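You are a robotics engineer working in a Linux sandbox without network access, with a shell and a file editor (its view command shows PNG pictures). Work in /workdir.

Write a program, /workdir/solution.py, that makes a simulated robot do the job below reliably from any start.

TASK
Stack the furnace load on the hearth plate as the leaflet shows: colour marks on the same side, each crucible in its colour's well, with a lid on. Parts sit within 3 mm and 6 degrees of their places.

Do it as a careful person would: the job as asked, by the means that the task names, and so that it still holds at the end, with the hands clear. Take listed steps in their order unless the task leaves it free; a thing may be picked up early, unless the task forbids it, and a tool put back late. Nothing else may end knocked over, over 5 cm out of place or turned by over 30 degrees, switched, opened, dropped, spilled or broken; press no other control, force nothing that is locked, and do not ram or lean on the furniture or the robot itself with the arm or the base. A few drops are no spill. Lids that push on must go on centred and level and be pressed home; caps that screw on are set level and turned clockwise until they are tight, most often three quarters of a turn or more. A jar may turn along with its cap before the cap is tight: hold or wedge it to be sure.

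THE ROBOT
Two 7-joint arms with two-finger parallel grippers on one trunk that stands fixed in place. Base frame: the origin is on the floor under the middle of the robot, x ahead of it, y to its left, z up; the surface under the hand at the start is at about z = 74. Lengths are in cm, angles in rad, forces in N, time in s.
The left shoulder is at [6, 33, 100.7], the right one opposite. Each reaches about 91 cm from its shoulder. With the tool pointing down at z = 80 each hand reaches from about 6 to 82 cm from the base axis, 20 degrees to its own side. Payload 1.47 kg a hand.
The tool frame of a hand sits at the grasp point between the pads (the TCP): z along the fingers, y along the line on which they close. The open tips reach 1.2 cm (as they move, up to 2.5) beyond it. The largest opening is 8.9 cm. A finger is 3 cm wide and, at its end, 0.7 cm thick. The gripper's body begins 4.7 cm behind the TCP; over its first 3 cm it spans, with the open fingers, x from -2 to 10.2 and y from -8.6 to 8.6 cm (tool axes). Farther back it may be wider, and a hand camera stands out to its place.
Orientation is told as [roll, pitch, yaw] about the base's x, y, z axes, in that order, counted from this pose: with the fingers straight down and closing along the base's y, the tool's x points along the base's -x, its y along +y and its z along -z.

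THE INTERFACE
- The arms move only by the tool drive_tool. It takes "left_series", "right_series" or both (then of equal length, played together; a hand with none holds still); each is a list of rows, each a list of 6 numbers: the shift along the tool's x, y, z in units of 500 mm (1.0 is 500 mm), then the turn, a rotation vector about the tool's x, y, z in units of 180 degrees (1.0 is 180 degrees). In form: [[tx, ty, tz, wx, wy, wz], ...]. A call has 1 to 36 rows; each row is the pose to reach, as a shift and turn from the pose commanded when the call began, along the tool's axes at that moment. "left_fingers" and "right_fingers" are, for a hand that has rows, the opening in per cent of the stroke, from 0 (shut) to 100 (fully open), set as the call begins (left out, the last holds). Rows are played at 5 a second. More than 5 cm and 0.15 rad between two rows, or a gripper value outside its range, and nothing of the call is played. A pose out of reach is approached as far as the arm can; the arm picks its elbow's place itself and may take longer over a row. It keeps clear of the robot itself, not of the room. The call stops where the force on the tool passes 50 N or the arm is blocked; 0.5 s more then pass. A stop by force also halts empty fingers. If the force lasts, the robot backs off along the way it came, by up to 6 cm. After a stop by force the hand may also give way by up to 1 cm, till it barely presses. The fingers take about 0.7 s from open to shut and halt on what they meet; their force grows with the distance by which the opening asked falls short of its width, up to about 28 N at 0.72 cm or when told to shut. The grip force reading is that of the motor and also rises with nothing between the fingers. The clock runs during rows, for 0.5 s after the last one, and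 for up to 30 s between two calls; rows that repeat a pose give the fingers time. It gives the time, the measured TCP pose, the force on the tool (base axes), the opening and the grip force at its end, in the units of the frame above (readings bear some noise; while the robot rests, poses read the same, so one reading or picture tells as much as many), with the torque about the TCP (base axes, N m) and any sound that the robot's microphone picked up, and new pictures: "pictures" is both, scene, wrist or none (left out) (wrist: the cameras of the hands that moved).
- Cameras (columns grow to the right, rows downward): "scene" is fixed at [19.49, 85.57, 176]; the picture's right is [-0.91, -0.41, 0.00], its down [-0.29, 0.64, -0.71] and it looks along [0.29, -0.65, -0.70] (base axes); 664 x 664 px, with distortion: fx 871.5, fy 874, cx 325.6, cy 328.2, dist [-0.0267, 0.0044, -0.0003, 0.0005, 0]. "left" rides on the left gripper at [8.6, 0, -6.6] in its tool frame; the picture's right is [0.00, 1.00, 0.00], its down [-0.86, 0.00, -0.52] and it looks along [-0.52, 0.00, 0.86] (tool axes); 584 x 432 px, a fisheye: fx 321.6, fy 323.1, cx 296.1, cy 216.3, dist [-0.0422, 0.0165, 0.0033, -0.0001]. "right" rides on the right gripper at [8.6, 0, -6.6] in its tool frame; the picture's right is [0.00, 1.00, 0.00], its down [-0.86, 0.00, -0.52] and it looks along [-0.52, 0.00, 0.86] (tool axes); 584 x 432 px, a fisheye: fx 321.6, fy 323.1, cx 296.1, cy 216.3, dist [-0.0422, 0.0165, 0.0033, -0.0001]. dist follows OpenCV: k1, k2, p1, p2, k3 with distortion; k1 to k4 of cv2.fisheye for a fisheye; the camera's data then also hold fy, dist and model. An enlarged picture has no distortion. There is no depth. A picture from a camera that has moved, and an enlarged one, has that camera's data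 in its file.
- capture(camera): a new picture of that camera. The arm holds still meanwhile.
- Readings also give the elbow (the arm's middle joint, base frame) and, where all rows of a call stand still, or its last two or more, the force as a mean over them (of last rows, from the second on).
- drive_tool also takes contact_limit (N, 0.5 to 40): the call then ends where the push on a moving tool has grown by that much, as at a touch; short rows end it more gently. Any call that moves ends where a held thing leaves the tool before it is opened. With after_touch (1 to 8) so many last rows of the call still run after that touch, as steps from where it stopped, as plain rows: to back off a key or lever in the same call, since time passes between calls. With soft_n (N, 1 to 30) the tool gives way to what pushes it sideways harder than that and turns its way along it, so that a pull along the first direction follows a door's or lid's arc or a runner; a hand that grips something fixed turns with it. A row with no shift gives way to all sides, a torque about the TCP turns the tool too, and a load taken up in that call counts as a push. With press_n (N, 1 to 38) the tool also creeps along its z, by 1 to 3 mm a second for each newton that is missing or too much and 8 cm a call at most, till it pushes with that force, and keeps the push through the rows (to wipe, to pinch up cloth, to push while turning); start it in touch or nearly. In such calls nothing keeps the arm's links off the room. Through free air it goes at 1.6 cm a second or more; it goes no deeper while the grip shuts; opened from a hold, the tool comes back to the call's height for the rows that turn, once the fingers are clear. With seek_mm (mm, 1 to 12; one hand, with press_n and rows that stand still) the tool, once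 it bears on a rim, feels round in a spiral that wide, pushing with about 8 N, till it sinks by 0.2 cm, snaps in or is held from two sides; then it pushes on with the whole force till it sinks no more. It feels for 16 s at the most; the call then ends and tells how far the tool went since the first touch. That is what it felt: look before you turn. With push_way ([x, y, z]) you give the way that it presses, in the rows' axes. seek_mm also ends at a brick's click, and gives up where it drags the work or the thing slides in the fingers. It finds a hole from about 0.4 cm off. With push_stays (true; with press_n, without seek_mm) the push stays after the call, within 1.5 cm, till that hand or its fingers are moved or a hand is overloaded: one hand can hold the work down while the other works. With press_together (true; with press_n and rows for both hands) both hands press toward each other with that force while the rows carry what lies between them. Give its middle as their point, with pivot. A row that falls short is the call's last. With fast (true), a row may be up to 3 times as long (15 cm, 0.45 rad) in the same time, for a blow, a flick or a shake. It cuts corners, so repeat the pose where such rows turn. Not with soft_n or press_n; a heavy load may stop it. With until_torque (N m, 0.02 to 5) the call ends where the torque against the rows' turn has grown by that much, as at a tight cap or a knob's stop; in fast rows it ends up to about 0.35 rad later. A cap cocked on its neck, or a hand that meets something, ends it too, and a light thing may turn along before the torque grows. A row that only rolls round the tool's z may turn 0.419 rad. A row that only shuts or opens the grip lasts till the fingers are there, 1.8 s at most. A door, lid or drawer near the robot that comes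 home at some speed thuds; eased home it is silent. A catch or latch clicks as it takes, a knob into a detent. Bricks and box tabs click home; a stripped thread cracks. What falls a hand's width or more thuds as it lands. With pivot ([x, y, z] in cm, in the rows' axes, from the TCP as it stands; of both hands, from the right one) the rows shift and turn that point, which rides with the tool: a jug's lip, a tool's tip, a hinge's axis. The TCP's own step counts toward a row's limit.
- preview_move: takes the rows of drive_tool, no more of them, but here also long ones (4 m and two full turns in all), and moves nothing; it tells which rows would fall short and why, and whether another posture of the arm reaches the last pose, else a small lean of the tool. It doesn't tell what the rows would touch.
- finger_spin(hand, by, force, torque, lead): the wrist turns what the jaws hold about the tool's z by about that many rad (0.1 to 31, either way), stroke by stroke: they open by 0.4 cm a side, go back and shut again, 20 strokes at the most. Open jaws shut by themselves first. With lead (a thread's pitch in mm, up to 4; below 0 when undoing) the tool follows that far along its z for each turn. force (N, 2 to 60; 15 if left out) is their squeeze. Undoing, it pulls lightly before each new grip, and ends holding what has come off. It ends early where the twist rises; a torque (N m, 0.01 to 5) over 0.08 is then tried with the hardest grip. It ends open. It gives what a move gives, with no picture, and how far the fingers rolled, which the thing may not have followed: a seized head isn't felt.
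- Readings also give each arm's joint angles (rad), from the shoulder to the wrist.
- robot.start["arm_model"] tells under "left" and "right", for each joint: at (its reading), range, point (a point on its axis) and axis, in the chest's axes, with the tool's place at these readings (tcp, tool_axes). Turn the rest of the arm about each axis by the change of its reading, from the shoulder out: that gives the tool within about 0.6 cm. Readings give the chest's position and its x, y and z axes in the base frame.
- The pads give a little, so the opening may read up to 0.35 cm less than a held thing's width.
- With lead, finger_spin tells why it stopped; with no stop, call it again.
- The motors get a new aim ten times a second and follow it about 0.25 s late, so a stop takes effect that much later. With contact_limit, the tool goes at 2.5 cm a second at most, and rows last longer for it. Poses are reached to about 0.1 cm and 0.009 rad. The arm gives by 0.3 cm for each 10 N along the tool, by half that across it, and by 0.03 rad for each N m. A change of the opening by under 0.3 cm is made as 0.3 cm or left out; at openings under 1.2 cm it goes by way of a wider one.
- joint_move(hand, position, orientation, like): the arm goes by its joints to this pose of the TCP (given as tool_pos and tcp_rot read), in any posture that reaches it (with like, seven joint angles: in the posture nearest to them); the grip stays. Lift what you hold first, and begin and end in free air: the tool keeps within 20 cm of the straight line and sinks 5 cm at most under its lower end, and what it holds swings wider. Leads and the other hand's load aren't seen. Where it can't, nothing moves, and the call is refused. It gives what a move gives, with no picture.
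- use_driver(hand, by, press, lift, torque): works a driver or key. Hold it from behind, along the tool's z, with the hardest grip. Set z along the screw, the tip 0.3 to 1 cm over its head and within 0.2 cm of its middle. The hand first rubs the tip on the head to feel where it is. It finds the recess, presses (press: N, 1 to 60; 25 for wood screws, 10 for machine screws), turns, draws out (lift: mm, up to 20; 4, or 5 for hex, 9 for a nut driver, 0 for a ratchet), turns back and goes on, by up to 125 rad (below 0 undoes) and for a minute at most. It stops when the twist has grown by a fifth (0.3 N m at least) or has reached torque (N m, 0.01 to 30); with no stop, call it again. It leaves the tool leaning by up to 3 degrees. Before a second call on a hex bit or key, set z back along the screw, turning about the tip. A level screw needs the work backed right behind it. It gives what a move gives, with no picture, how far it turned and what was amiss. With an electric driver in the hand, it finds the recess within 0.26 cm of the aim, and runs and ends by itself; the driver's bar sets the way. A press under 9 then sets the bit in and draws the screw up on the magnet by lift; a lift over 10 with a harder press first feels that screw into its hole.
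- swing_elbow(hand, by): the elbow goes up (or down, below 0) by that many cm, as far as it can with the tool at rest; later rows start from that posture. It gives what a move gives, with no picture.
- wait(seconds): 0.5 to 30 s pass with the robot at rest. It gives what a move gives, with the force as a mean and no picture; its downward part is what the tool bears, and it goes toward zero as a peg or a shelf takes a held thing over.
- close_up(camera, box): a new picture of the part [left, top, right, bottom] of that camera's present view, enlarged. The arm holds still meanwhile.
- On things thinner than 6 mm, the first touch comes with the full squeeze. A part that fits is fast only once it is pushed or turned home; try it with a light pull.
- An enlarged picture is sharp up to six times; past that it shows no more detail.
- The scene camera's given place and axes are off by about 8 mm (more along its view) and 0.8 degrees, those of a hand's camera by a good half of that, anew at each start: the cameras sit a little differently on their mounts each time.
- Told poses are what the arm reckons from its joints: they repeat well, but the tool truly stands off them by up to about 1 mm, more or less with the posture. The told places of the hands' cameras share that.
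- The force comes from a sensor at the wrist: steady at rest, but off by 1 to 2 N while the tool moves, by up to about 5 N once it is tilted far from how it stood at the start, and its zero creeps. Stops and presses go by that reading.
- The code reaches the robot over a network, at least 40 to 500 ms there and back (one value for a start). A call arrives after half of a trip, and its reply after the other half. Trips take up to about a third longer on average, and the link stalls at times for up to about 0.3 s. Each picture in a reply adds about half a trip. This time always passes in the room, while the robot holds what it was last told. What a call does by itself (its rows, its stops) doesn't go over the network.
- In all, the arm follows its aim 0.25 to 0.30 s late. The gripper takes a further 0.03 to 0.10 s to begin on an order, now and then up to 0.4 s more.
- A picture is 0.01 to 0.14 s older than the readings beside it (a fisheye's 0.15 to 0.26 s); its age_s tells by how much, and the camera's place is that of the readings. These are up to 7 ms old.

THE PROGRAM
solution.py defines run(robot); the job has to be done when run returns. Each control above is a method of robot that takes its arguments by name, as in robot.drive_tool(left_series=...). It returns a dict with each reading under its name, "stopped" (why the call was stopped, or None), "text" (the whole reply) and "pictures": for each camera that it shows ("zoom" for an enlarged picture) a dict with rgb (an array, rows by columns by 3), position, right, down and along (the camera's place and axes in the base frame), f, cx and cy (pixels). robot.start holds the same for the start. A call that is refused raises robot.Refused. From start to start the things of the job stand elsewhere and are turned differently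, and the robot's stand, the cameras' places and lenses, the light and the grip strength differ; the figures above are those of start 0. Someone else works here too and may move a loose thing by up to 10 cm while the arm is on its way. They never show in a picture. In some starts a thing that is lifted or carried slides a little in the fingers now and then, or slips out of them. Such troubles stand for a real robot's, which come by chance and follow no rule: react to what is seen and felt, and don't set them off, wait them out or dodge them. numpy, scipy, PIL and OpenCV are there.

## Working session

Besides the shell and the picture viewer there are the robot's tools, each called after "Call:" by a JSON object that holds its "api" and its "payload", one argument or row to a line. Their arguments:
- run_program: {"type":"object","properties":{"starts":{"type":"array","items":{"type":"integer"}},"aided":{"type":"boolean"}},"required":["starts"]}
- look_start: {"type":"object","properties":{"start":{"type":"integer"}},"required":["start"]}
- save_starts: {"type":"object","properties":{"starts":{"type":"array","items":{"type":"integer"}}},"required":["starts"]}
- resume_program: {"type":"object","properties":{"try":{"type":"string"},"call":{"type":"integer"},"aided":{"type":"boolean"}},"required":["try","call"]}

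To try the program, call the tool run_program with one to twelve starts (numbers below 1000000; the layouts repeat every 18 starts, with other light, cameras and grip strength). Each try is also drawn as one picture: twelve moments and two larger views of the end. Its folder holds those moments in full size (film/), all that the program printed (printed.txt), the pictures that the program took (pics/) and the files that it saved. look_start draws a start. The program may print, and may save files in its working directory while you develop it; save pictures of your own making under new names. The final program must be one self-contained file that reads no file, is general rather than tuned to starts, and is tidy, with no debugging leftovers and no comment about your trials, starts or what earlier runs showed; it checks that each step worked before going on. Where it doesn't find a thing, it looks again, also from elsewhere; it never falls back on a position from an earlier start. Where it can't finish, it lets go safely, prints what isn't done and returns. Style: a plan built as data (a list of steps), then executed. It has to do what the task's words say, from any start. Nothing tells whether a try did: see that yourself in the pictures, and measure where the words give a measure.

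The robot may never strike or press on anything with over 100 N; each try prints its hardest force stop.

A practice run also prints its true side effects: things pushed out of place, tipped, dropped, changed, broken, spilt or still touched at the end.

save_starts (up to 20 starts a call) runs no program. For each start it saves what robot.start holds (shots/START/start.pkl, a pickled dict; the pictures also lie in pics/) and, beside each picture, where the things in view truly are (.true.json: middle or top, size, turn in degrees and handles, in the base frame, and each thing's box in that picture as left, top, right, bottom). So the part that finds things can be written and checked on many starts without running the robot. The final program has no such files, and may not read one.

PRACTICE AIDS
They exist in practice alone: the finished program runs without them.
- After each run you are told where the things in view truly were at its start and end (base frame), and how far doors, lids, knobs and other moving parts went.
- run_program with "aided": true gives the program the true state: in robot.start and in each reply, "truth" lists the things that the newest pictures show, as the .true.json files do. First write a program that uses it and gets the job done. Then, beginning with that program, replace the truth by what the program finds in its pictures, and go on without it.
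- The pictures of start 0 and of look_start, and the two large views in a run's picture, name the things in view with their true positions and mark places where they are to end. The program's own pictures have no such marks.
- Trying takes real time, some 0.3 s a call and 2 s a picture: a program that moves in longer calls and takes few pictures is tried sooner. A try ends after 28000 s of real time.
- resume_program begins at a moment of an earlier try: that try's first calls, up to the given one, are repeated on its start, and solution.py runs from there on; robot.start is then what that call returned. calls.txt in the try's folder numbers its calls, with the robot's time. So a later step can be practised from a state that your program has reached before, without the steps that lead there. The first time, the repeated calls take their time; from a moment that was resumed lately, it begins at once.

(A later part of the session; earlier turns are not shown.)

```bash
cd /workdir && wc -l src/*.py && cat src/10_geometry.py src/15_plan.py
```

```text
  348 src/10_geometry.py
   51 src/15_plan.py
  245 src/20_vision.py
  193 src/30_hand.py
  208 src/40_bench.py
  466 src/50_work.py
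 1511 total
"""Stack the furnace load on the hearth plate, in the order of the leaflet.

Everything is found with the hand cameras, by fitting the edges of known shapes to enlarged
pictures. Lengths are in cm, angles in degrees; a pose is a 4 x 4 matrix in the base frame.
"""
from collections import Counter, deque
from colorsys import rgb_to_hsv
from contextlib import suppress
from dataclasses import dataclass
from functools import lru_cache
from itertools import product

import cv2
import numpy as np
from numpy.linalg import inv, norm
from scipy.optimize import least_squares
from scipy.spatial import ConvexHull
from scipy.spatial.transform import Rotation


class Trouble(Exception):
    """A try at a step failed; a fresh look and another try may help."""


class Dropped(Trouble):
    """The load has left the fingers."""


class FellShort(Trouble):
    """The arm has not got as far as it was sent."""


# ---------------------------------------------------------------- poses

UP = np.array([0.0, 0.0, 1.0])
FLIP = np.diag([1.0, -1.0, -1.0, 1.0])


def rigid(at, rotation):
    matrix = np.eye(4)
    matrix[:3, :3], matrix[:3, 3] = rotation, at
    return matrix


def pose(at=(0, 0, 0), yaw=0, pitch=0, roll=0):
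    return rigid(at, Rotation.from_euler("ZYX", [yaw, pitch, roll], degrees=True).as_matrix())


def tool_pose(at, yaw, lean=0, roll=0):
    """The camera stands out towards `yaw`; `lean` swings the fingers that way too."""
    return pose(at, yaw, -lean, roll) @ FLIP


def shifted(matrix, by):
    return rigid(matrix[:3, 3] + by, matrix[:3, :3])


def raised(matrix, by):
    return shifted(matrix, UP * by)


def carry(matrix, points):
    return np.asarray(points, float) @ matrix[:3, :3].T + matrix[:3, 3]


def unit(vectors):
    return vectors / np.maximum(norm(vectors, axis=-1, keepdims=True), 1e-9)


def wrap(angle):
    return (angle + 180) % 360 - 180


def yaw_of(matrix):
    return np.degrees(np.arctan2(matrix[1, 0], matrix[0, 0]))


def tilt_of(matrix):
    return np.degrees(np.arccos(np.clip(matrix[2, 2], -1, 1)))


def lies(matrix):
    return tilt_of(matrix) > 50


def angle_between(a, b):
    return np.degrees(Rotation.from_matrix(a[:3, :3].T @ b[:3, :3]).magnitude())


def distance(a, b):
    return norm(a[:3, 3] - b[:3, 3])


# ---------------------------------------------------------------- shapes

def circle(radius, z, x=0.0, y=0.0, sides=40):
    angles = np.arange(sides) * 2 * np.pi / sides
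    return np.c_[x + radius * np.cos(angles), y + radius * np.sin(angles), np.full(sides, z)]


def oblong(length, width, z, x=0.0, y=0.0):
    corners = np.array([[-1, -1, 0], [1, -1, 0], [1, 1, 0], [-1, 1, 0]])
    return corners * [length / 2, width / 2, 0] + [x, y, z]


def cuboid(xs, ys, zs):
    return np.array(list(product(xs, ys, zs)), float)


def drum(radius, low, high, x=0.0, y=0.0):
    return np.vstack([circle(radius, z, x, y, sides=16) for z in (low, high)])


def along(starts, ends, side_a, side_b, mark, spacing=0.22, trim=0.12):
    """Edge samples, in rows of: point, tangent, normals of the two faces, mark, clearness."""
    rows = []
    for start, end, a, b in zip(starts, ends, side_a, side_b):
        length = norm(end - start)
        count = int(min(length / spacing, 12 + 1.5 * length))
        steps = np.linspace(trim, length - trim, count) / length if count > 1 else [0.5]
        rows += [np.r_[start + (end - start) * s, (end - start) / length, a, b, mark, 1]
                 for s in steps]
    return np.array(rows).reshape(-1, 14)


def loft(rings, marks=None, first=-UP, creased=False):
    """Edge samples of the surface through `rings`, which begins with a face normal to `first`.

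    An edge shows where it is an outline. The rings in `marks` show anyway: +1 where the surface
    turns brighter there, -1 where it turns darker. So do the edges between rings, if `creased`.
    """
    marks = marks or {}
    sides = len(rings[0])
    faces = [np.tile(first, (sides, 1))]
    faces += [unit(np.cross(np.roll(low, -1, 0) - low, high - low))
              for low, high in zip(rings, rings[1:])]
    faces.append(np.tile(UP, (sides, 1)))
    edges = [along(ring, np.roll(ring, -1, 0), faces[i + 1], faces[i], marks.get(i, 0))
             for i, ring in enumerate(rings)]
    for low, high, face in zip(rings, rings[1:], faces[1:]):
        if norm(high[0] - low[0]) > 0.4:
            edges.append(along(low, high, np.roll(face, 1, 0), face, creased))
    return np.vstack(edges)


def lathe(profile, marks=None, first=-UP):
    return loft([circle(radius, z) for radius, z in profile], marks, first)


def inlay(outline):
    return loft([np.asarray(outline, float)], {0: -1}, first=UP)


def faint(edges):
    """Edges that help where they show, but may well not show."""
    return np.c_[edges[:, :13], np.zeros(len(edges))]


def planes_of(points):
    return np.unique(ConvexHull(points).equations.round(4), axis=0)


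def thinned(points, spacing):
    """The indices of one point for each cell of that size."""
    return np.unique((points / spacing).round(), axis=0, return_index=True)[1]


def skin_of(corners):
    """Points spread over a convex lump, its corners among them."""
    weights = np.array([(a, b, 8 - a - b) for a in range(9) for b in range(9 - a)]) / 8
    points = (weights @ corners[ConvexHull(corners).simplices]).reshape(-1, 3)
    spacing = max(0.6, np.ptp(corners, axis=0).max() / 8)
    return np.vstack([corners, points[thinned(points, spacing)]])


class Shape:
    """Edges for the cameras, and convex lumps for hiding and colliding."""

    def __init__(self, edges, lumps):
        self.edges = np.vstack(edges) if edges else None
        self.planes = [planes_of(lump) for lump in lumps]
        self.corners = np.vstack(lumps)
        self.skin = np.vstack([skin_of(lump) for lump in lumps])
        self.middle = (self.corners.min(0) + self.corners.max(0)) / 2
        self.radius = norm(self.corners - self.middle, axis=1).max()

    def depth(self, points):
        """About how far outside the shape these points of its own frame are."""
        return np.min([(points @ p[:, :3].T + p[:, 3]).max(-1) for p in self.planes], axis=0)

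    def hides(self, eye, points, grown):
        hidden = np.zeros(len(points), bool)
        for planes in self.planes:
            start = planes[:, :3] @ eye + planes[:, 3] - grown
            slope = (points - eye) @ planes[:, :3].T
            cross = -start / np.where(abs(slope) < 1e-9, 1e-9, slope)
            enter = np.where(slope < 0, cross, 0).max(1)
            hidden |= (0 < enter) & (enter < np.where(slope >= 0, cross, 1).min(1).clip(max=1))
        return hidden

    def outline(self, eye):
        """The edge samples that `eye` sees: points, tangents with the body left, clearness."""
        points, tangents, marks = self.edges[:, :3], self.edges[:, 3:6], self.edges[:, 12]
        left = (self.edges[:, 6:9] * (eye - points)).sum(1) > 0
        right = (self.edges[:, 9:12] * (eye - points)).sum(1) > 0
        signs = np.where(left & right, marks, left.astype(float) - right)
        shown = signs != 0
        shown[shown] = ~self.hides(eye, points[shown], -0.08)
        return points[shown], (tangents * signs[:, None])[shown], self.edges[shown, 13] > 0


def tip_length(width):
    """How far the finger tips reach beyond the TCP: they swing on links as they shut."""
    return np.sqrt(5.33 ** 2 - ((width - 1.9) / 2) ** 2) - 2.84


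@lru_cache(maxsize=None)
def gripper(width):
    """The hand in its tool frame: body, plug, camera, wrist and the two fingers."""
    tip, half = tip_length(width), width / 2
    lumps = [cuboid((-2.7, 2.7), (-5.1, 5.1), (-15, -4.4)),
             cuboid((-5, -2.7), (-1.8, 1.8), (-11.5, -7.3)),
             cuboid((6.5, 10.3), (-1.4, 1.4), (-9.5, -5.2)), drum(4.7, -28, -15)]
    finger = [np.vstack([cuboid((-across, across), (0, 0.7), (-back,))
                         for across, back in ((1.2, 0), (1.49, 0.12), (1.6, 0.4), (1.6, 4))]),
              cuboid((-0.8, 0.8), (0.7, 1.4), (-4, -0.85)),
              cuboid((-1.5, 1.5), (0.2, 1.7), (-6.5, -4)),
              np.vstack([cuboid((-1, 1), (1.7,), (-7, -4.2)), cuboid((-1, 1), (4.5,), (-9, -6))])]
    return Shape([], lumps + [(lump + [0, half, tip]) * [1, side, 1]
                              for lump in finger for side in (-1, 1)])


# ---------------------------------------------------------------- the parts

def whiteness(image):
    return image.min(-1)


def redness(image):
    return image[..., 0]


def tealness(image):
    return image[..., 1:].min(-1) - image[..., 0]


@dataclass(eq=False)
class Kind:
    """A sort of thing, and how it is handled."""
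    name: str
    shape: Shape
    key: callable           # the mix of colours in which it stands out bright
    count: int = 1          # how many there are
    turn: int = 15          # it is the same when turned by this angle
    grips: tuple = ()       # ways to hold it: yaw of the tool, width between the pads
    grip_height: float = 0  # where on it the pads end
    leeway: float = 1.1     # how much wider the fingers open to go round it
    sink: float = 0         # how deep it goes into its place
    flanks: tuple = ()      # if it can fall over: how high its axis lies, for each of the grips

    @property
    def round(self):
        return self.turn < 180


WELLS = (-7.2, -2.4, 2.4, 7.2)
LOWER_TIER = ("red", "green", "yellow", "blue")
UPPER_TIER = ("black", "pink", "purple", "orange")
SLOTS = (-11.6, 11.6)
PEG = (0.0, -3.5, 0.0)
MARK_Y = -2.1
PLATE_THICK, SHELF_THICK = 2.0, 1.1
CRUCIBLE_HIGH, SHOULDER_HIGH = 3.6, 6.8


def board(length, width, thick, details, seen_up_to=np.inf):
    """A flat thing, whose outline is seen up to some y. Its origin is the middle of its top."""
    rim = oblong(length, width, 0)
    outline = along(rim, np.roll(rim, -1, 0), [UP] * 4,
                    [(0, -1, 0), (1, 0, 0), (0, 1, 0), (-1, 0, 0)], 1, trim=0.5)
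    return Shape([outline[outline[:, 1] < seen_up_to], *details],
                 [cuboid((-length / 2, length / 2), (-width / 2, width / 2), (-thick, 0))])


def wells_and_slots(slot):
    """The details of the plate and of the shelf. Their colour marks lie towards -y."""
    return ([inlay(circle(1.35, -0.06, x)) for x in WELLS]
            + [inlay(oblong(1.8, 0.9, 0.01, x, MARK_Y)) for x in WELLS]
            + [inlay(oblong(*slot, 0, x)) for x in SLOTS])


ARROWS = [inlay([(x - 1.26, -2.82, 0), (x, -4.47, 0), (x + 1.26, -2.82, 0)]) for x in (-8.5, 8.5)]
LEAFLET = Kind("leaflet", board(42, 29.7, 0.3, [], seen_up_to=-6), whiteness, turn=360)
PLATE = Kind("plate", board(28, 10, PLATE_THICK, wells_and_slots((1.69, 3.89)) + ARROWS),
             redness, turn=360)
SHELF = Kind("shelf", board(27, 5.4, SHELF_THICK, wells_and_slots((1.09, 2.48))), redness,
             turn=360, grips=((0, 5.4), (180, 5.4)), grip_height=-0.92, leeway=0.9, sink=0.9)
POST = [oblong(1.6, 3.8, 0), oblong(1.6, 3.8, SHOULDER_HIGH)]
TENON = [oblong(1.0, 2.4, SHOULDER_HIGH), oblong(1.0, 2.4, 7.55), oblong(0.7, 2.1, 7.7)]
PROP_LUMPS = [np.vstack(POST), cuboid((-0.5, 0.5), (-1.2, 1.2), (SHOULDER_HIGH, 7.7))]
PROP = Kind("prop", Shape([loft(POST, {1: 1}), faint(loft(TENON, first=UP))], PROP_LUMPS), redness,
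            count=2, turn=180, grips=((90, 1.6), (0, 3.8)), grip_height=4.4, sink=0.8,
            flanks=(1.9, 0.8))
# On a prop that lies, the tenon stands out and tells one end from the other.
LYING_PROP = Shape([loft(POST, {0: 1, 1: 1}, creased=True), loft(TENON, first=UP)], PROP_LUMPS)
CRUCIBLE = Kind("crucible", Shape(
    [lathe([(1.19, 0), (1.25, 0.08), (1.295, 1.3), (1.34, 2.19), (1.375, 3.56), (1.325, 3.61),
            (1.2, 3.61), (1.15, 3.56), (1.15, 3.3)], {2: -1, 3: 1, 7: -1})],
    [np.vstack([circle(1.26, 0, sides=16), circle(1.38, CRUCIBLE_HIGH, sides=16)])]),
    whiteness, count=8, grips=((0, 2.7),), grip_height=1.7, sink=0.5, flanks=(1.3,))
KNOB = faint(lathe([(0.605, 0.97), (0.605, 1.81), (0.545, 1.92)], {0: -1}, first=UP))
LID_LUMPS = [drum(1.09, 0, 0.62), drum(1.5, 0.62, 0.92), drum(0.6, 0.92, 1.9)]
LID = Kind("lid", Shape(
    [faint(lathe([(0.98, 0), (1.09, 0.12), (1.09, 0.66)])),
     lathe([(1.485, 0.66), (1.485, 0.87), (0.6, 0.97)]), KNOB], LID_LUMPS),
    whiteness, count=8, grips=((0, 1.2),), grip_height=1.1, leeway=1.7, sink=0.62)
# Against a white crucible, only the upper edge of a lid's brim shows.
SEATED_LID = Shape([lathe([(1.485, 0.85), (1.485, 0.87), (0.6, 0.97)]), KNOB], LID_LUMPS)
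RING = Kind("ring", Shape(
    [lathe([(0.95, 0), (1.0, 0.05), (1.0, 0.85), (0.95, 0.9), (0.55, 0.9), (0.47, 0.82),
            (0.47, 0.6)], {2: 1})],
    [drum(1.0, 0, 0.9)]),
    tealness, grips=((0, 2.0),), grip_height=0.2, sink=0.7)


@dataclass(eq=False)
class Thing:
    kind: Kind
    pose: np.ndarray
    colour: str = None
    misses: int = 0     # how often the fingers have failed to take it

    @property
    def middle(self):
        return carry(self.pose, self.kind.shape.middle)

    @property
    def heights(self):
        return carry(self.pose, self.kind.shape.corners)[:, 2]

    @property
    def lying(self):
        return lies(self.pose)

    def gap(self, points):
        """About how far the nearest of these points is from the thing, up to 3 cm."""
        near = points[norm(points - self.middle, axis=1) < self.kind.shape.radius + 3]
        return self.kind.shape.depth(carry(inv(self.pose), near)).min(initial=3)


# ---------------------------------------------------------------- the plan

@dataclass(eq=False)
class Place:
    """Where a part belongs: on `base`, at the pose `seat` in the frame of that base."""
    name: str
    kind: Kind
    base: str
    seat: np.ndarray
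    colour: str = None

    def takes(self, thing):
        return thing.kind is self.kind and thing.colour == self.colour


@dataclass
class Step:
    name: str
    action: str     # a method of Worker
    arguments: tuple = ()


FIND_PLATE = "find the plate"


def tier(base, colours):
    crucibles = [Place(f"{colour} crucible", CRUCIBLE, base, pose((x, 0, -CRUCIBLE.sink)), colour)
                 for colour, x in zip(colours, WELLS)]
    on_top = pose((0, 0, CRUCIBLE_HIGH - LID.sink))
    lids = [Place(f"lid of the {place.name}", LID, place.name, on_top) for place in crucibles]
    return crucibles + lids


def make_plan():
    props = [Place(f"{which} prop", PROP, "plate", pose((x, 0, -PROP.sink)))
             for which, x in zip(("first", "second"), SLOTS)]
    ring = Place("firing ring", RING, "plate", pose(PEG))
    shelf = Place("shelf", SHELF, "plate", pose((0, 0, SHOULDER_HIGH - PROP.sink + SHELF_THICK)))
    lower, upper = [*props, ring, *tier("plate", LOWER_TIER)], [shelf, *tier("shelf", UPPER_TIER)]
    return [Step("turn the wrists to the front", "unfold"),
            Step(FIND_PLATE, "survey"),
            Step("calibrate the left camera", "calibrate", (0,)),
            Step("calibrate the right camera", "calibrate", (1,)),
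            Step("find the parts", "take_stock"),
            *[Step(place.name, "put", (place,)) for place in lower],
            Step("inspect the lower tier", "survey"),
            *[Step(place.name, "put", (place,)) for place in upper],
            Step("inspect the upper tier", "survey"),
            Step("take the hands away", "withdraw")]
```

```bash
cd /workdir && cat src/50_work.py
```

```text
# ---------------------------------------------------------------- choosing grasps

TOUCHING = 0.15     # at this gap the hand may touch a thing
COLLIDES = 70       # the cost of a pose at which it does
DETOUR = 20         # the cost of putting a part down to take it anew


@dataclass
class Grasp:
    hand: Hand
    thing: Thing
    local: np.ndarray   # the pose of the tool in the frame of the thing
    width: float
    cost: float
    direct: bool        # whether the part can go straight to its place in this hold

    @property
    def tool(self):
        return self.thing.pose @ self.local

    @property
    def opening(self):
        return self.width + self.thing.kind.leeway

    def touches(self, thing):
        return thing.gap(carry(self.tool, gripper(round(self.opening, 1)).skin)) < TOUCHING


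def holds(kind):
    """The ways to hold a part, as: pose of the tool in its frame, width, drawback.

    Leaning, off its middle or askew, the hand reaches farther.
    """
    if kind is SHELF:
        variants = [*product((0, 10, 20, 30, 40), (0, 1, 2), (0,)),
                    *product((30, 40), (2,), (-10, -5, 5, 10))]
    else:
        variants = [(lean, -0.6 * np.sign(lean) * (kind in (LID, RING)), 0)
                    for lean in (0, 10, 20, 30, -10, -20)]
    for (yaw, width), (lean, offset, skew) in product(kind.grips, variants):
        height = kind.grip_height + 1.35 * abs(np.sin(np.radians(lean)))
        tips = pose(yaw=yaw) @ tool_pose((-offset, 0, height), skew, lean)
        drawback = (lean / 15) ** 2 * (3 if kind in (LID, RING) else 1) + (lean < 0)
        yield (tips @ pose((0, 0, -tip_length(width))), width + 0.02 * abs(skew),
               drawback + abs(offset) + abs(skew))


def lying_holds(kind):
    """The like for a part that lies: holds in which it can be stood up, or else laid down anew."""
    for ((yaw, width), flank), lean in product(zip(kind.grips, kind.flanks), (-30, 60, 90, 110)):
        past_axis = min(flank - 0.2 - 1.4 * abs(np.cos(np.radians(lean))), 1.1)
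        tips = tool_pose((np.sign(lean) * past_axis, 0, kind.grip_height + 0.6), 0, lean)
        yield pose(yaw=yaw) @ tips @ pose((0, 0, -tip_length(width))), width, 0


def awkwardness(hand, tool, opening, target, obstacles):
    """What speaks against a pose of the tool: reach, twist, room and the camera's sight."""
    forearm = forearm_end(tool)
    if forearm[:, 2].min() < target[:, 2].min() + 1.5:
        return np.inf
    spare = min(hand.spare(tool), hand.spare(raised(tool, 10)))
    twist = abs(hand.twist(tool))
    _, pitch, roll = angles_of(tool)
    if spare < 0.4 or twist > 140 or abs(roll) > 25 or pitch > 40:
        return np.inf
    skin = np.vstack([carry(tool, gripper(round(opening, 1)).skin), forearm])
    gap = min((thing.gap(skin) for thing in obstacles), default=3)
    blocked = hidden(carry(tool, MOUNT[:3, 3]), target, obstacles).mean()
    return (0.6 * max(2.5 - spare, 0) + (twist / 100) ** 2 + (roll / 12) ** 2
            + 4 * max(1.3 - gap, 0) ** 2 + COLLIDES * (gap < TOUCHING) + 5 * blocked)


def best_turn(hand, kind, at, local, opening, obstacles, shunned=()):
    """The best of the turns that leave a part as it is, for a tool at `local`; with its cost.

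    Poses of the tool like those in `shunned` cost more.
    """
    target = carry(at, kind.shape.corners)
    turns = [pose(yaw=yaw) for yaw in range(0, 360, kind.turn)]
    costs = [awkwardness(hand, tool, opening, target, obstacles)
             + 3 * sum(distance(tool, bad) < 2 and angle_between(tool, bad) < 25 for bad in shunned)
             for tool in (at @ turn @ local for turn in turns)]
    return turns[np.argmin(costs)], min(costs)


# ---------------------------------------------------------------- the work

STATIONS = ((60, 0), (60, 28), (60, -30), (50, 14), (50, -14), (62, 44), (62, -46), (68, 14),
            (68, -16), (45, 36), (45, -36))
TRIES = 8


class Worker:
    def __init__(self, robot):
        self.robot = robot
        self.hands = [Hand(robot, "left", 1), Hand(robot, "right", -1)]
        self.bench = Bench()
        self.busy = None    # the hand that is not parked
        self.done = set()   # the names of the steps that have worked
        self.places = []    # the places that have been filled
        self.shunned = []   # poses of a tool at which something went wrong
        self.stations = deque(STATIONS)
        self.offers = 0     # how many more times the load may be brought to its place

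    def execute(self, plan):
        """Always do the first step that is not done; a look may find one undone again."""
        failures = Counter()
        while step := next((step for step in plan if step.name not in self.done), None):
            try:
                getattr(self, step.action)(*step.arguments)
                self.done.add(step.name)
            except (Trouble, self.robot.Refused) as trouble:
                print(f"{step.name}: {trouble}")
                failures[step.name] += 1
                if failures[step.name] == TRIES:
                    raise

    # moving about

    def travel(self, hand, tool, opening=None):
        """Go up, across and to a safe height over `tool`, once the other hand has made room."""
        if self.busy is not hand or (hand.cramped and not hand.load):
            self.withdraw()
        self.busy = hand
        self.cross(hand, tool, opening)

    def cross(self, hand, tool, opening=None):
        level = self.bench.safe_level()
        if distance(above := hand.lifted(hand.aim, level), hand.aim) > 0.3:
            hand.move(above)
        hand.move(hand.lifted(tool, level), level, opening)

    def descend(self, hand, tool):
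        """Come straight down to the pose; tell whether something was touched on the way."""
        above = hand.lifted(tool, self.bench.safe_level())
        if distance(hand.tool, above) > 0.3 or angle_between(hand.tool, above) > 1:
            self.cross(hand, tool)
        return hand.feel(above, tool)

    def park(self, hand):
        with suppress(FellShort):
            self.cross(hand, tool_pose((52, 60 * hand.side, self.bench.table + 24), 30 * hand.side))
        if (hand.cramped or abs(hand.joints[2]) > 35) and not hand.load:
            hand.unwind()

    def withdraw(self):
        if self.busy:
            self.park(self.busy)
        self.busy = None

    def unfold(self):
        for hand in self.hands:
            height = max(hand.tool[2, 3], self.bench.table + 24)
            hand.move(tool_pose((*hand.tool[:2, 3], height), hand.bearing(hand.tool)))
            self.park(hand)

    # looking round

    def free_hand(self, y):
        """An empty hand with which to look at something that far to the left."""
        return max([hand for hand in self.hands if not hand.load] or self.hands,
                   key=lambda hand: hand.side * np.clip(y, -40, 40) + 16 * (hand is self.busy))

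    def look_at(self, hand, target, yaw, lean, away, box=WIDE):
        self.travel(hand, hand.drawn_in(aimed(target, yaw, lean, away), 2), FULL_OPENING)
        return hand.look(box)

    def overview(self, x, y):
        return self.look_at(self.free_hand(y), (min(x, 66), y, self.bench.table), 0, 31, 32)

    def survey(self):
        """Find the plate, and make sure that what has been put on it still sits right."""
        bench = self.bench
        stations = [thing.middle[:2] for thing in bench.known(PLATE)] + list(STATIONS)
        if not any(bench.find_plate(self.overview(*spot), spot) for spot in stations):
            raise Trouble("the plate was not found")
        places = [place for place in self.places if not self.covered(place)]
        if places:
            middle = np.mean([bench.seat(place)[:3, 3] for place in places], axis=0)
            view = self.look_at(self.free_hand(middle[1]), middle, 0, 0, 24)
            bench.find_plate(view, middle[:2])
            for place in places:
                if bench.sits(view, place) is False:
                    self.confirm(place)

    def covered(self, place):
        """Whether something has been put on or over that place."""
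        later = self.places[self.places.index(place) + 1:]
        return any(other.base == place.name or other.kind is SHELF for other in later)

    def confirm(self, place):
        """Look at a doubtful part from other sides. If it does not sit, it has to be put anew."""
        bench, thing = self.bench, self.bench.built[place.name]
        hand, large = self.free_hand(thing.middle[1]), thing.kind is SHELF
        for yaw in (-40, 40):
            view = self.look_at(hand, thing.middle, hand.bearing(thing.pose) + yaw, 10,
                                24 if large else 16, WIDE if large else MEDIUM)
            if bench.sits(view, place):
                return
        self.places.remove(place)
        self.done.discard(place.name)
        bench.loose.append(bench.built.pop(place.name))
        raise Trouble(f"the {place.name} does not sit right")

    def calibrate(self, index):
        hand, bench = self.hands[index], self.bench
        plate = bench.built["plate"]
        bearing = hand.bearing(plate.pose)
        views = [self.look_at(hand, plate.middle, bearing + yaw * hand.side, lean, 24)
                 for yaw, lean in ((100, 0), (40, 40), (0, -5), (-50, 30), (-100, 0))]
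        self.done.discard(FIND_PLATE)
        hand.calibrate(views, plate)
        self.done.add(FIND_PLATE)
        bench.table = plate.pose[2, 3] - PLATE_THICK

    def scout(self, x, y, sought):
        self.bench.refresh(self.overview(x, y), np.array([min(x, 66) + 4, y, 0]), 24, sought)

    def search(self, found, sought=None):
        """Look at the table from one station after the other, till `found()` holds."""
        if sought and self.busy and not found():
            self.scout(*self.busy.tool[:2, 3], sought)
        for _ in STATIONS * (2 if sought else 1):
            if not found():
                self.scout(*self.stations[0], sought)
                self.stations.rotate(-1)

    def take_stock(self):
        self.search(lambda: all(len(self.bench.known(kind)) >= kind.count for kind in PARTS))

    # picking

    def parts_for(self, place):
        """The parts that will do; one that already lies on the place has to be the one."""
        parts, seat = list(filter(place.takes, self.bench.loose)), self.bench.seat(place)
        return [thing for thing in parts if distance(thing.pose, seat) < 2.5] or parts

    def placing(self, hand, place, local, width):
        """How best to turn a part that is held at `local` in its place, and what that costs."""
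        seat = self.bench.seat(place)
        skin = carry(seat, place.kind.shape.skin)
        obstacles = [thing for thing in self.bench.things() if thing.gap(skin) > 0.3]
        return best_turn(hand, place.kind, seat, local, width + 0.8, obstacles)

    def choose(self, place, parts):
        """The part, hand and grasp that are least awkward, both to take it and to place it.

        Where no grasp will do for both, one that gets the part to a spare place is chosen.
        """
        kind, bench, grasps = place.kind, self.bench, []
        spare, *beds = bench.spare_places(kind)
        for goal, lying, detours in ((place, False, 0), (spare, False, 1), (spare, True, 1),
                                     *((bed, True, 2) for bed in beds)):
            things = [thing for thing in parts if thing.lying == lying]
            ways = (lying_holds if lying else holds)(kind) if things else ()
            for hand, (local, width, drawback) in product(self.hands, ways):
                cost = drawback + DETOUR * detours
                if cost > min((grasp.cost for grasp in grasps), default=np.inf):
                    continue
                cost += self.placing(hand, goal, local, width)[1]
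                for thing in things if cost < np.inf else ():
                    turn, taking = best_turn(hand, kind, thing.pose, local, width + kind.leeway,
                                             bench.things(thing), self.shunned)
                    taking += distance(thing.pose, bench.seat(place)) / 15 + 2 * thing.misses
                    grasps.append(
                        Grasp(hand, thing, turn @ local, width, cost + taking, goal is place))
        best = min(grasps, key=lambda grasp: grasp.cost, default=None)
        if best is None or best.cost == np.inf:
            bench.loose = [thing for thing in bench.loose if thing not in parts]
            raise Trouble("no hand can reach the part")
        return best

    def approach(self, place):
        """Bring a hand over a part for the place, and make sure that it still stands there."""
        bench = self.bench
        for _ in range(TRIES):
            self.search(lambda: self.parts_for(place), place.kind)
            if not self.parts_for(place):
                raise LookupError(f"no part was found for the {place.name}")
            grasp = self.choose(place, self.parts_for(place))
            hand, thing, middle = grasp.hand, grasp.thing, grasp.thing.middle
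            self.travel(hand, grasp.tool, grasp.opening)
            before = {other: other.pose for other in bench.loose}
            bench.refresh(hand.look(WIDE if thing.kind is SHELF else MEDIUM), middle, 14)
            if thing in self.parts_for(place) and all(
                    other in before and distance(other.pose, before[other]) < 0.7
                    for other in bench.loose if norm(other.middle - middle) < 9):
                return grasp
        raise Trouble("the part does not stay where it is")

    def unblocked(self, grasp):
        """The grasp or, if another part is in its way, one to take that part aside."""
        for thing in self.bench.loose:
            if thing is not grasp.thing and thing.kind.grips and grasp.touches(thing):
                other = self.choose(self.bench.spare_places(thing.kind)[0], [thing])
                if other.cost < COLLIDES:
                    self.travel(other.hand, other.tool, other.opening)
                    return other
        return grasp

    def pick(self, grasp):
        hand, thing, kind = grasp.hand, grasp.thing, grasp.thing.kind
        thing.misses += 1
        self.shunned.append(grasp.tool)
        if self.descend(hand, raised(grasp.tool, 0.7)):
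            raise Trouble("the fingers met something on the way down")
        found = self.bench.measure(hand.look(WIDE if kind is SHELF else NEAR), kind, thing.pose,
                                   self.bench.things(thing))
        if found.support > 0.7:
            thing.pose = found.pose
        elif found.share > 0.15:
            self.bench.loose.remove(thing)
            raise Trouble("the part is not between the fingers")
        hand.feel(grasp.tool)
        if distance(hand.tool, grasp.tool) > min(0.1 + 0.25 * thing.misses, 0.75):
            raise Trouble("the fingers do not get round the part")
        hand.set_fingers(0)
        if abs(hand.width - grasp.width) > 0.45:
            hand.set_fingers(grasp.opening)
            raise Trouble("the fingers did not close on the part")
        self.bench.loose.remove(thing)
        hand.take(thing)
        thing.misses, self.shunned, self.offers = 0, [], 2 if grasp.direct else 0

    def fetch(self, place):
        """The hand with a part for the place, in a hold in which it may go in."""
        for _ in range(2 * TRIES):
            hand = next((hand for hand in self.hands if hand.load), None)
            if hand is None:
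                self.pick(self.unblocked(self.approach(place)))
            elif self.offers and place.takes(hand.load):
                self.offers -= 1
                return hand
            else:
                self.set_aside(hand)
        raise Trouble("the part cannot be held in a way that suits its place")

    # placing

    def sight_load(self, hand, view):
        """Measure how the load lies in the fingers, where it may have slid up or down."""
        load, axes = hand.load, pose(yaw=angles_of(hand.tool)[0])
        fits = []
        for slides in ((0, -0.35, -0.7, -1.05), (0.4, 0.8, 1.2, -1.4)):
            fits += [fit(view, load.kind.shape, raised(load.pose, slide), HELD, axes=axes)
                     for slide in slides]
            found = max(fits, key=lambda new: new.support - 0.1 * distance(new.pose, load.pose))
            if found.support > 0.75:
                break
        if found.support < 0.6:
            raise Trouble("the part does not show in the fingers")
        load.pose, hand.grip = found.pose, inv(hand.tool) @ found.pose

    def sight_base(self, hand, view, place):
        base = self.bench.built[place.base]
        others = self.bench.things(base) + [hand.load]
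        found = fit(view, base.kind.shape, base.pose, (1, 1, 0.1, 0.01, 0.01, 2), others)
        if found.share < 0.12:
            return
        if found.support < 0.45:
            self.done.discard(FIND_PLATE)
            raise Trouble(f"the {place.base} is not where it was")
        if base.kind is PLATE:
            self.bench.move_plate(found.pose)
        else:
            base.pose = found.pose

    def lower(self, hand, place):
        """Bring the load into its place, and let go once it is felt to be home."""
        kind, bench = place.kind, self.bench
        large = kind is SHELF

        def goal(height=0.0):
            return raised(bench.seat(place) @ turn @ inv(hand.grip), height)

        def home():
            return hand.tool[2, 3] < goal(0.5 * kind.sink)[2, 3]

        for _ in range(2):
            turn, cost = self.placing(hand, place, inv(hand.grip), hand.width)
            if cost > COLLIDES:
                raise Trouble("the part cannot be placed as it is held")
            grip = hand.grip
            short = np.copysign(7 * large, hand.tool[0, 3] - goal()[0, 3])
            self.travel(hand, shifted(goal(), [short, 0, 0]))
            view = hand.look(WIDE if large else MEDIUM)
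            self.sight_load(hand, view)
            self.sight_base(hand, view, place)
            if angle_between(grip, hand.grip) < 5:
                break
        if self.descend(hand, goal(kind.sink + 1.0)):
            raise Trouble("the part met something on the way down")
        view = hand.look(WIDE if large else NEAR)
        self.sight_load(hand, view)
        if not large:
            self.sight_base(hand, view, place)
        hand.move(goal(kind.sink + 0.4))
        hand.feel(goal(-0.3), stride=0.2)
        down = list(hand.tool[2, :3] * -1)
        if not home():
            hand.drive([hand.aim] * 12, press_n=6, soft_n=1, push_way=down)
        if not home() and kind is not RING:
            hand.drive([hand.aim] * 3, press_n=8, seek_mm=3, push_way=down)
        if not home():
            raise Trouble("the part does not go into its place")
        return self.let_go(hand)

    def let_go(self, hand):
        thing, hand.load = hand.load, None
        self.bench.loose.append(thing)
        hand.set_fingers(hand.width + 0.8)
        hand.move(raised(hand.aim, 5))
        return thing

    def set_aside(self, hand):
        """Stand the load on the table by feel or, if the hold does not allow that, lay it there."""
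        for spare in self.bench.spare_places(hand.load.kind):
            turn, cost = self.placing(hand, spare, inv(hand.grip), hand.width)
            if cost < COLLIDES:
                break
        else:
            raise Trouble("the part cannot be put down as it is held")
        goal = self.bench.seat(spare) @ turn @ inv(hand.grip)
        self.travel(hand, goal)
        if not self.descend(hand, raised(goal, 1)):
            hand.feel(raised(goal, -1), stride=0.2)
        self.let_go(hand)

    def put(self, place):
        try:
            hand = self.fetch(place)
            thing = self.lower(hand, place)
        except Dropped:
            self.done.discard(FIND_PLATE)
            self.scout(*self.busy.tool[:2, 3], place.kind)
            raise
        self.bench.loose.remove(thing)
        self.bench.built[place.name] = thing
        self.places.append(place)
        if not self.bench.sits(hand.look(WIDE if thing.kind is SHELF else NEAR), place):
            self.confirm(place)

    def give_up(self):
        """Put down what is held, at a spare place or else where it is, and take the hands away."""
        for hand in self.hands:
            with suppress(Trouble, self.robot.Refused):
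                if hand.load:
                    self.set_aside(hand)
            with suppress(Trouble, self.robot.Refused):
                if hand.load:
                    hand.feel(raised(hand.aim, self.bench.table - hand.load.heights.min()))
                    self.let_go(hand)
        with suppress(Trouble, self.robot.Refused):
            self.withdraw()


def run(robot):
    worker, plan = Worker(robot), make_plan()
    try:
        worker.execute(plan)
    except Exception as error:
        undone = [step.name for step in plan if step.name not in worker.done]
        print(f"Giving up ({error}). Not done: {', '.join(undone)}")
        worker.give_up()
```

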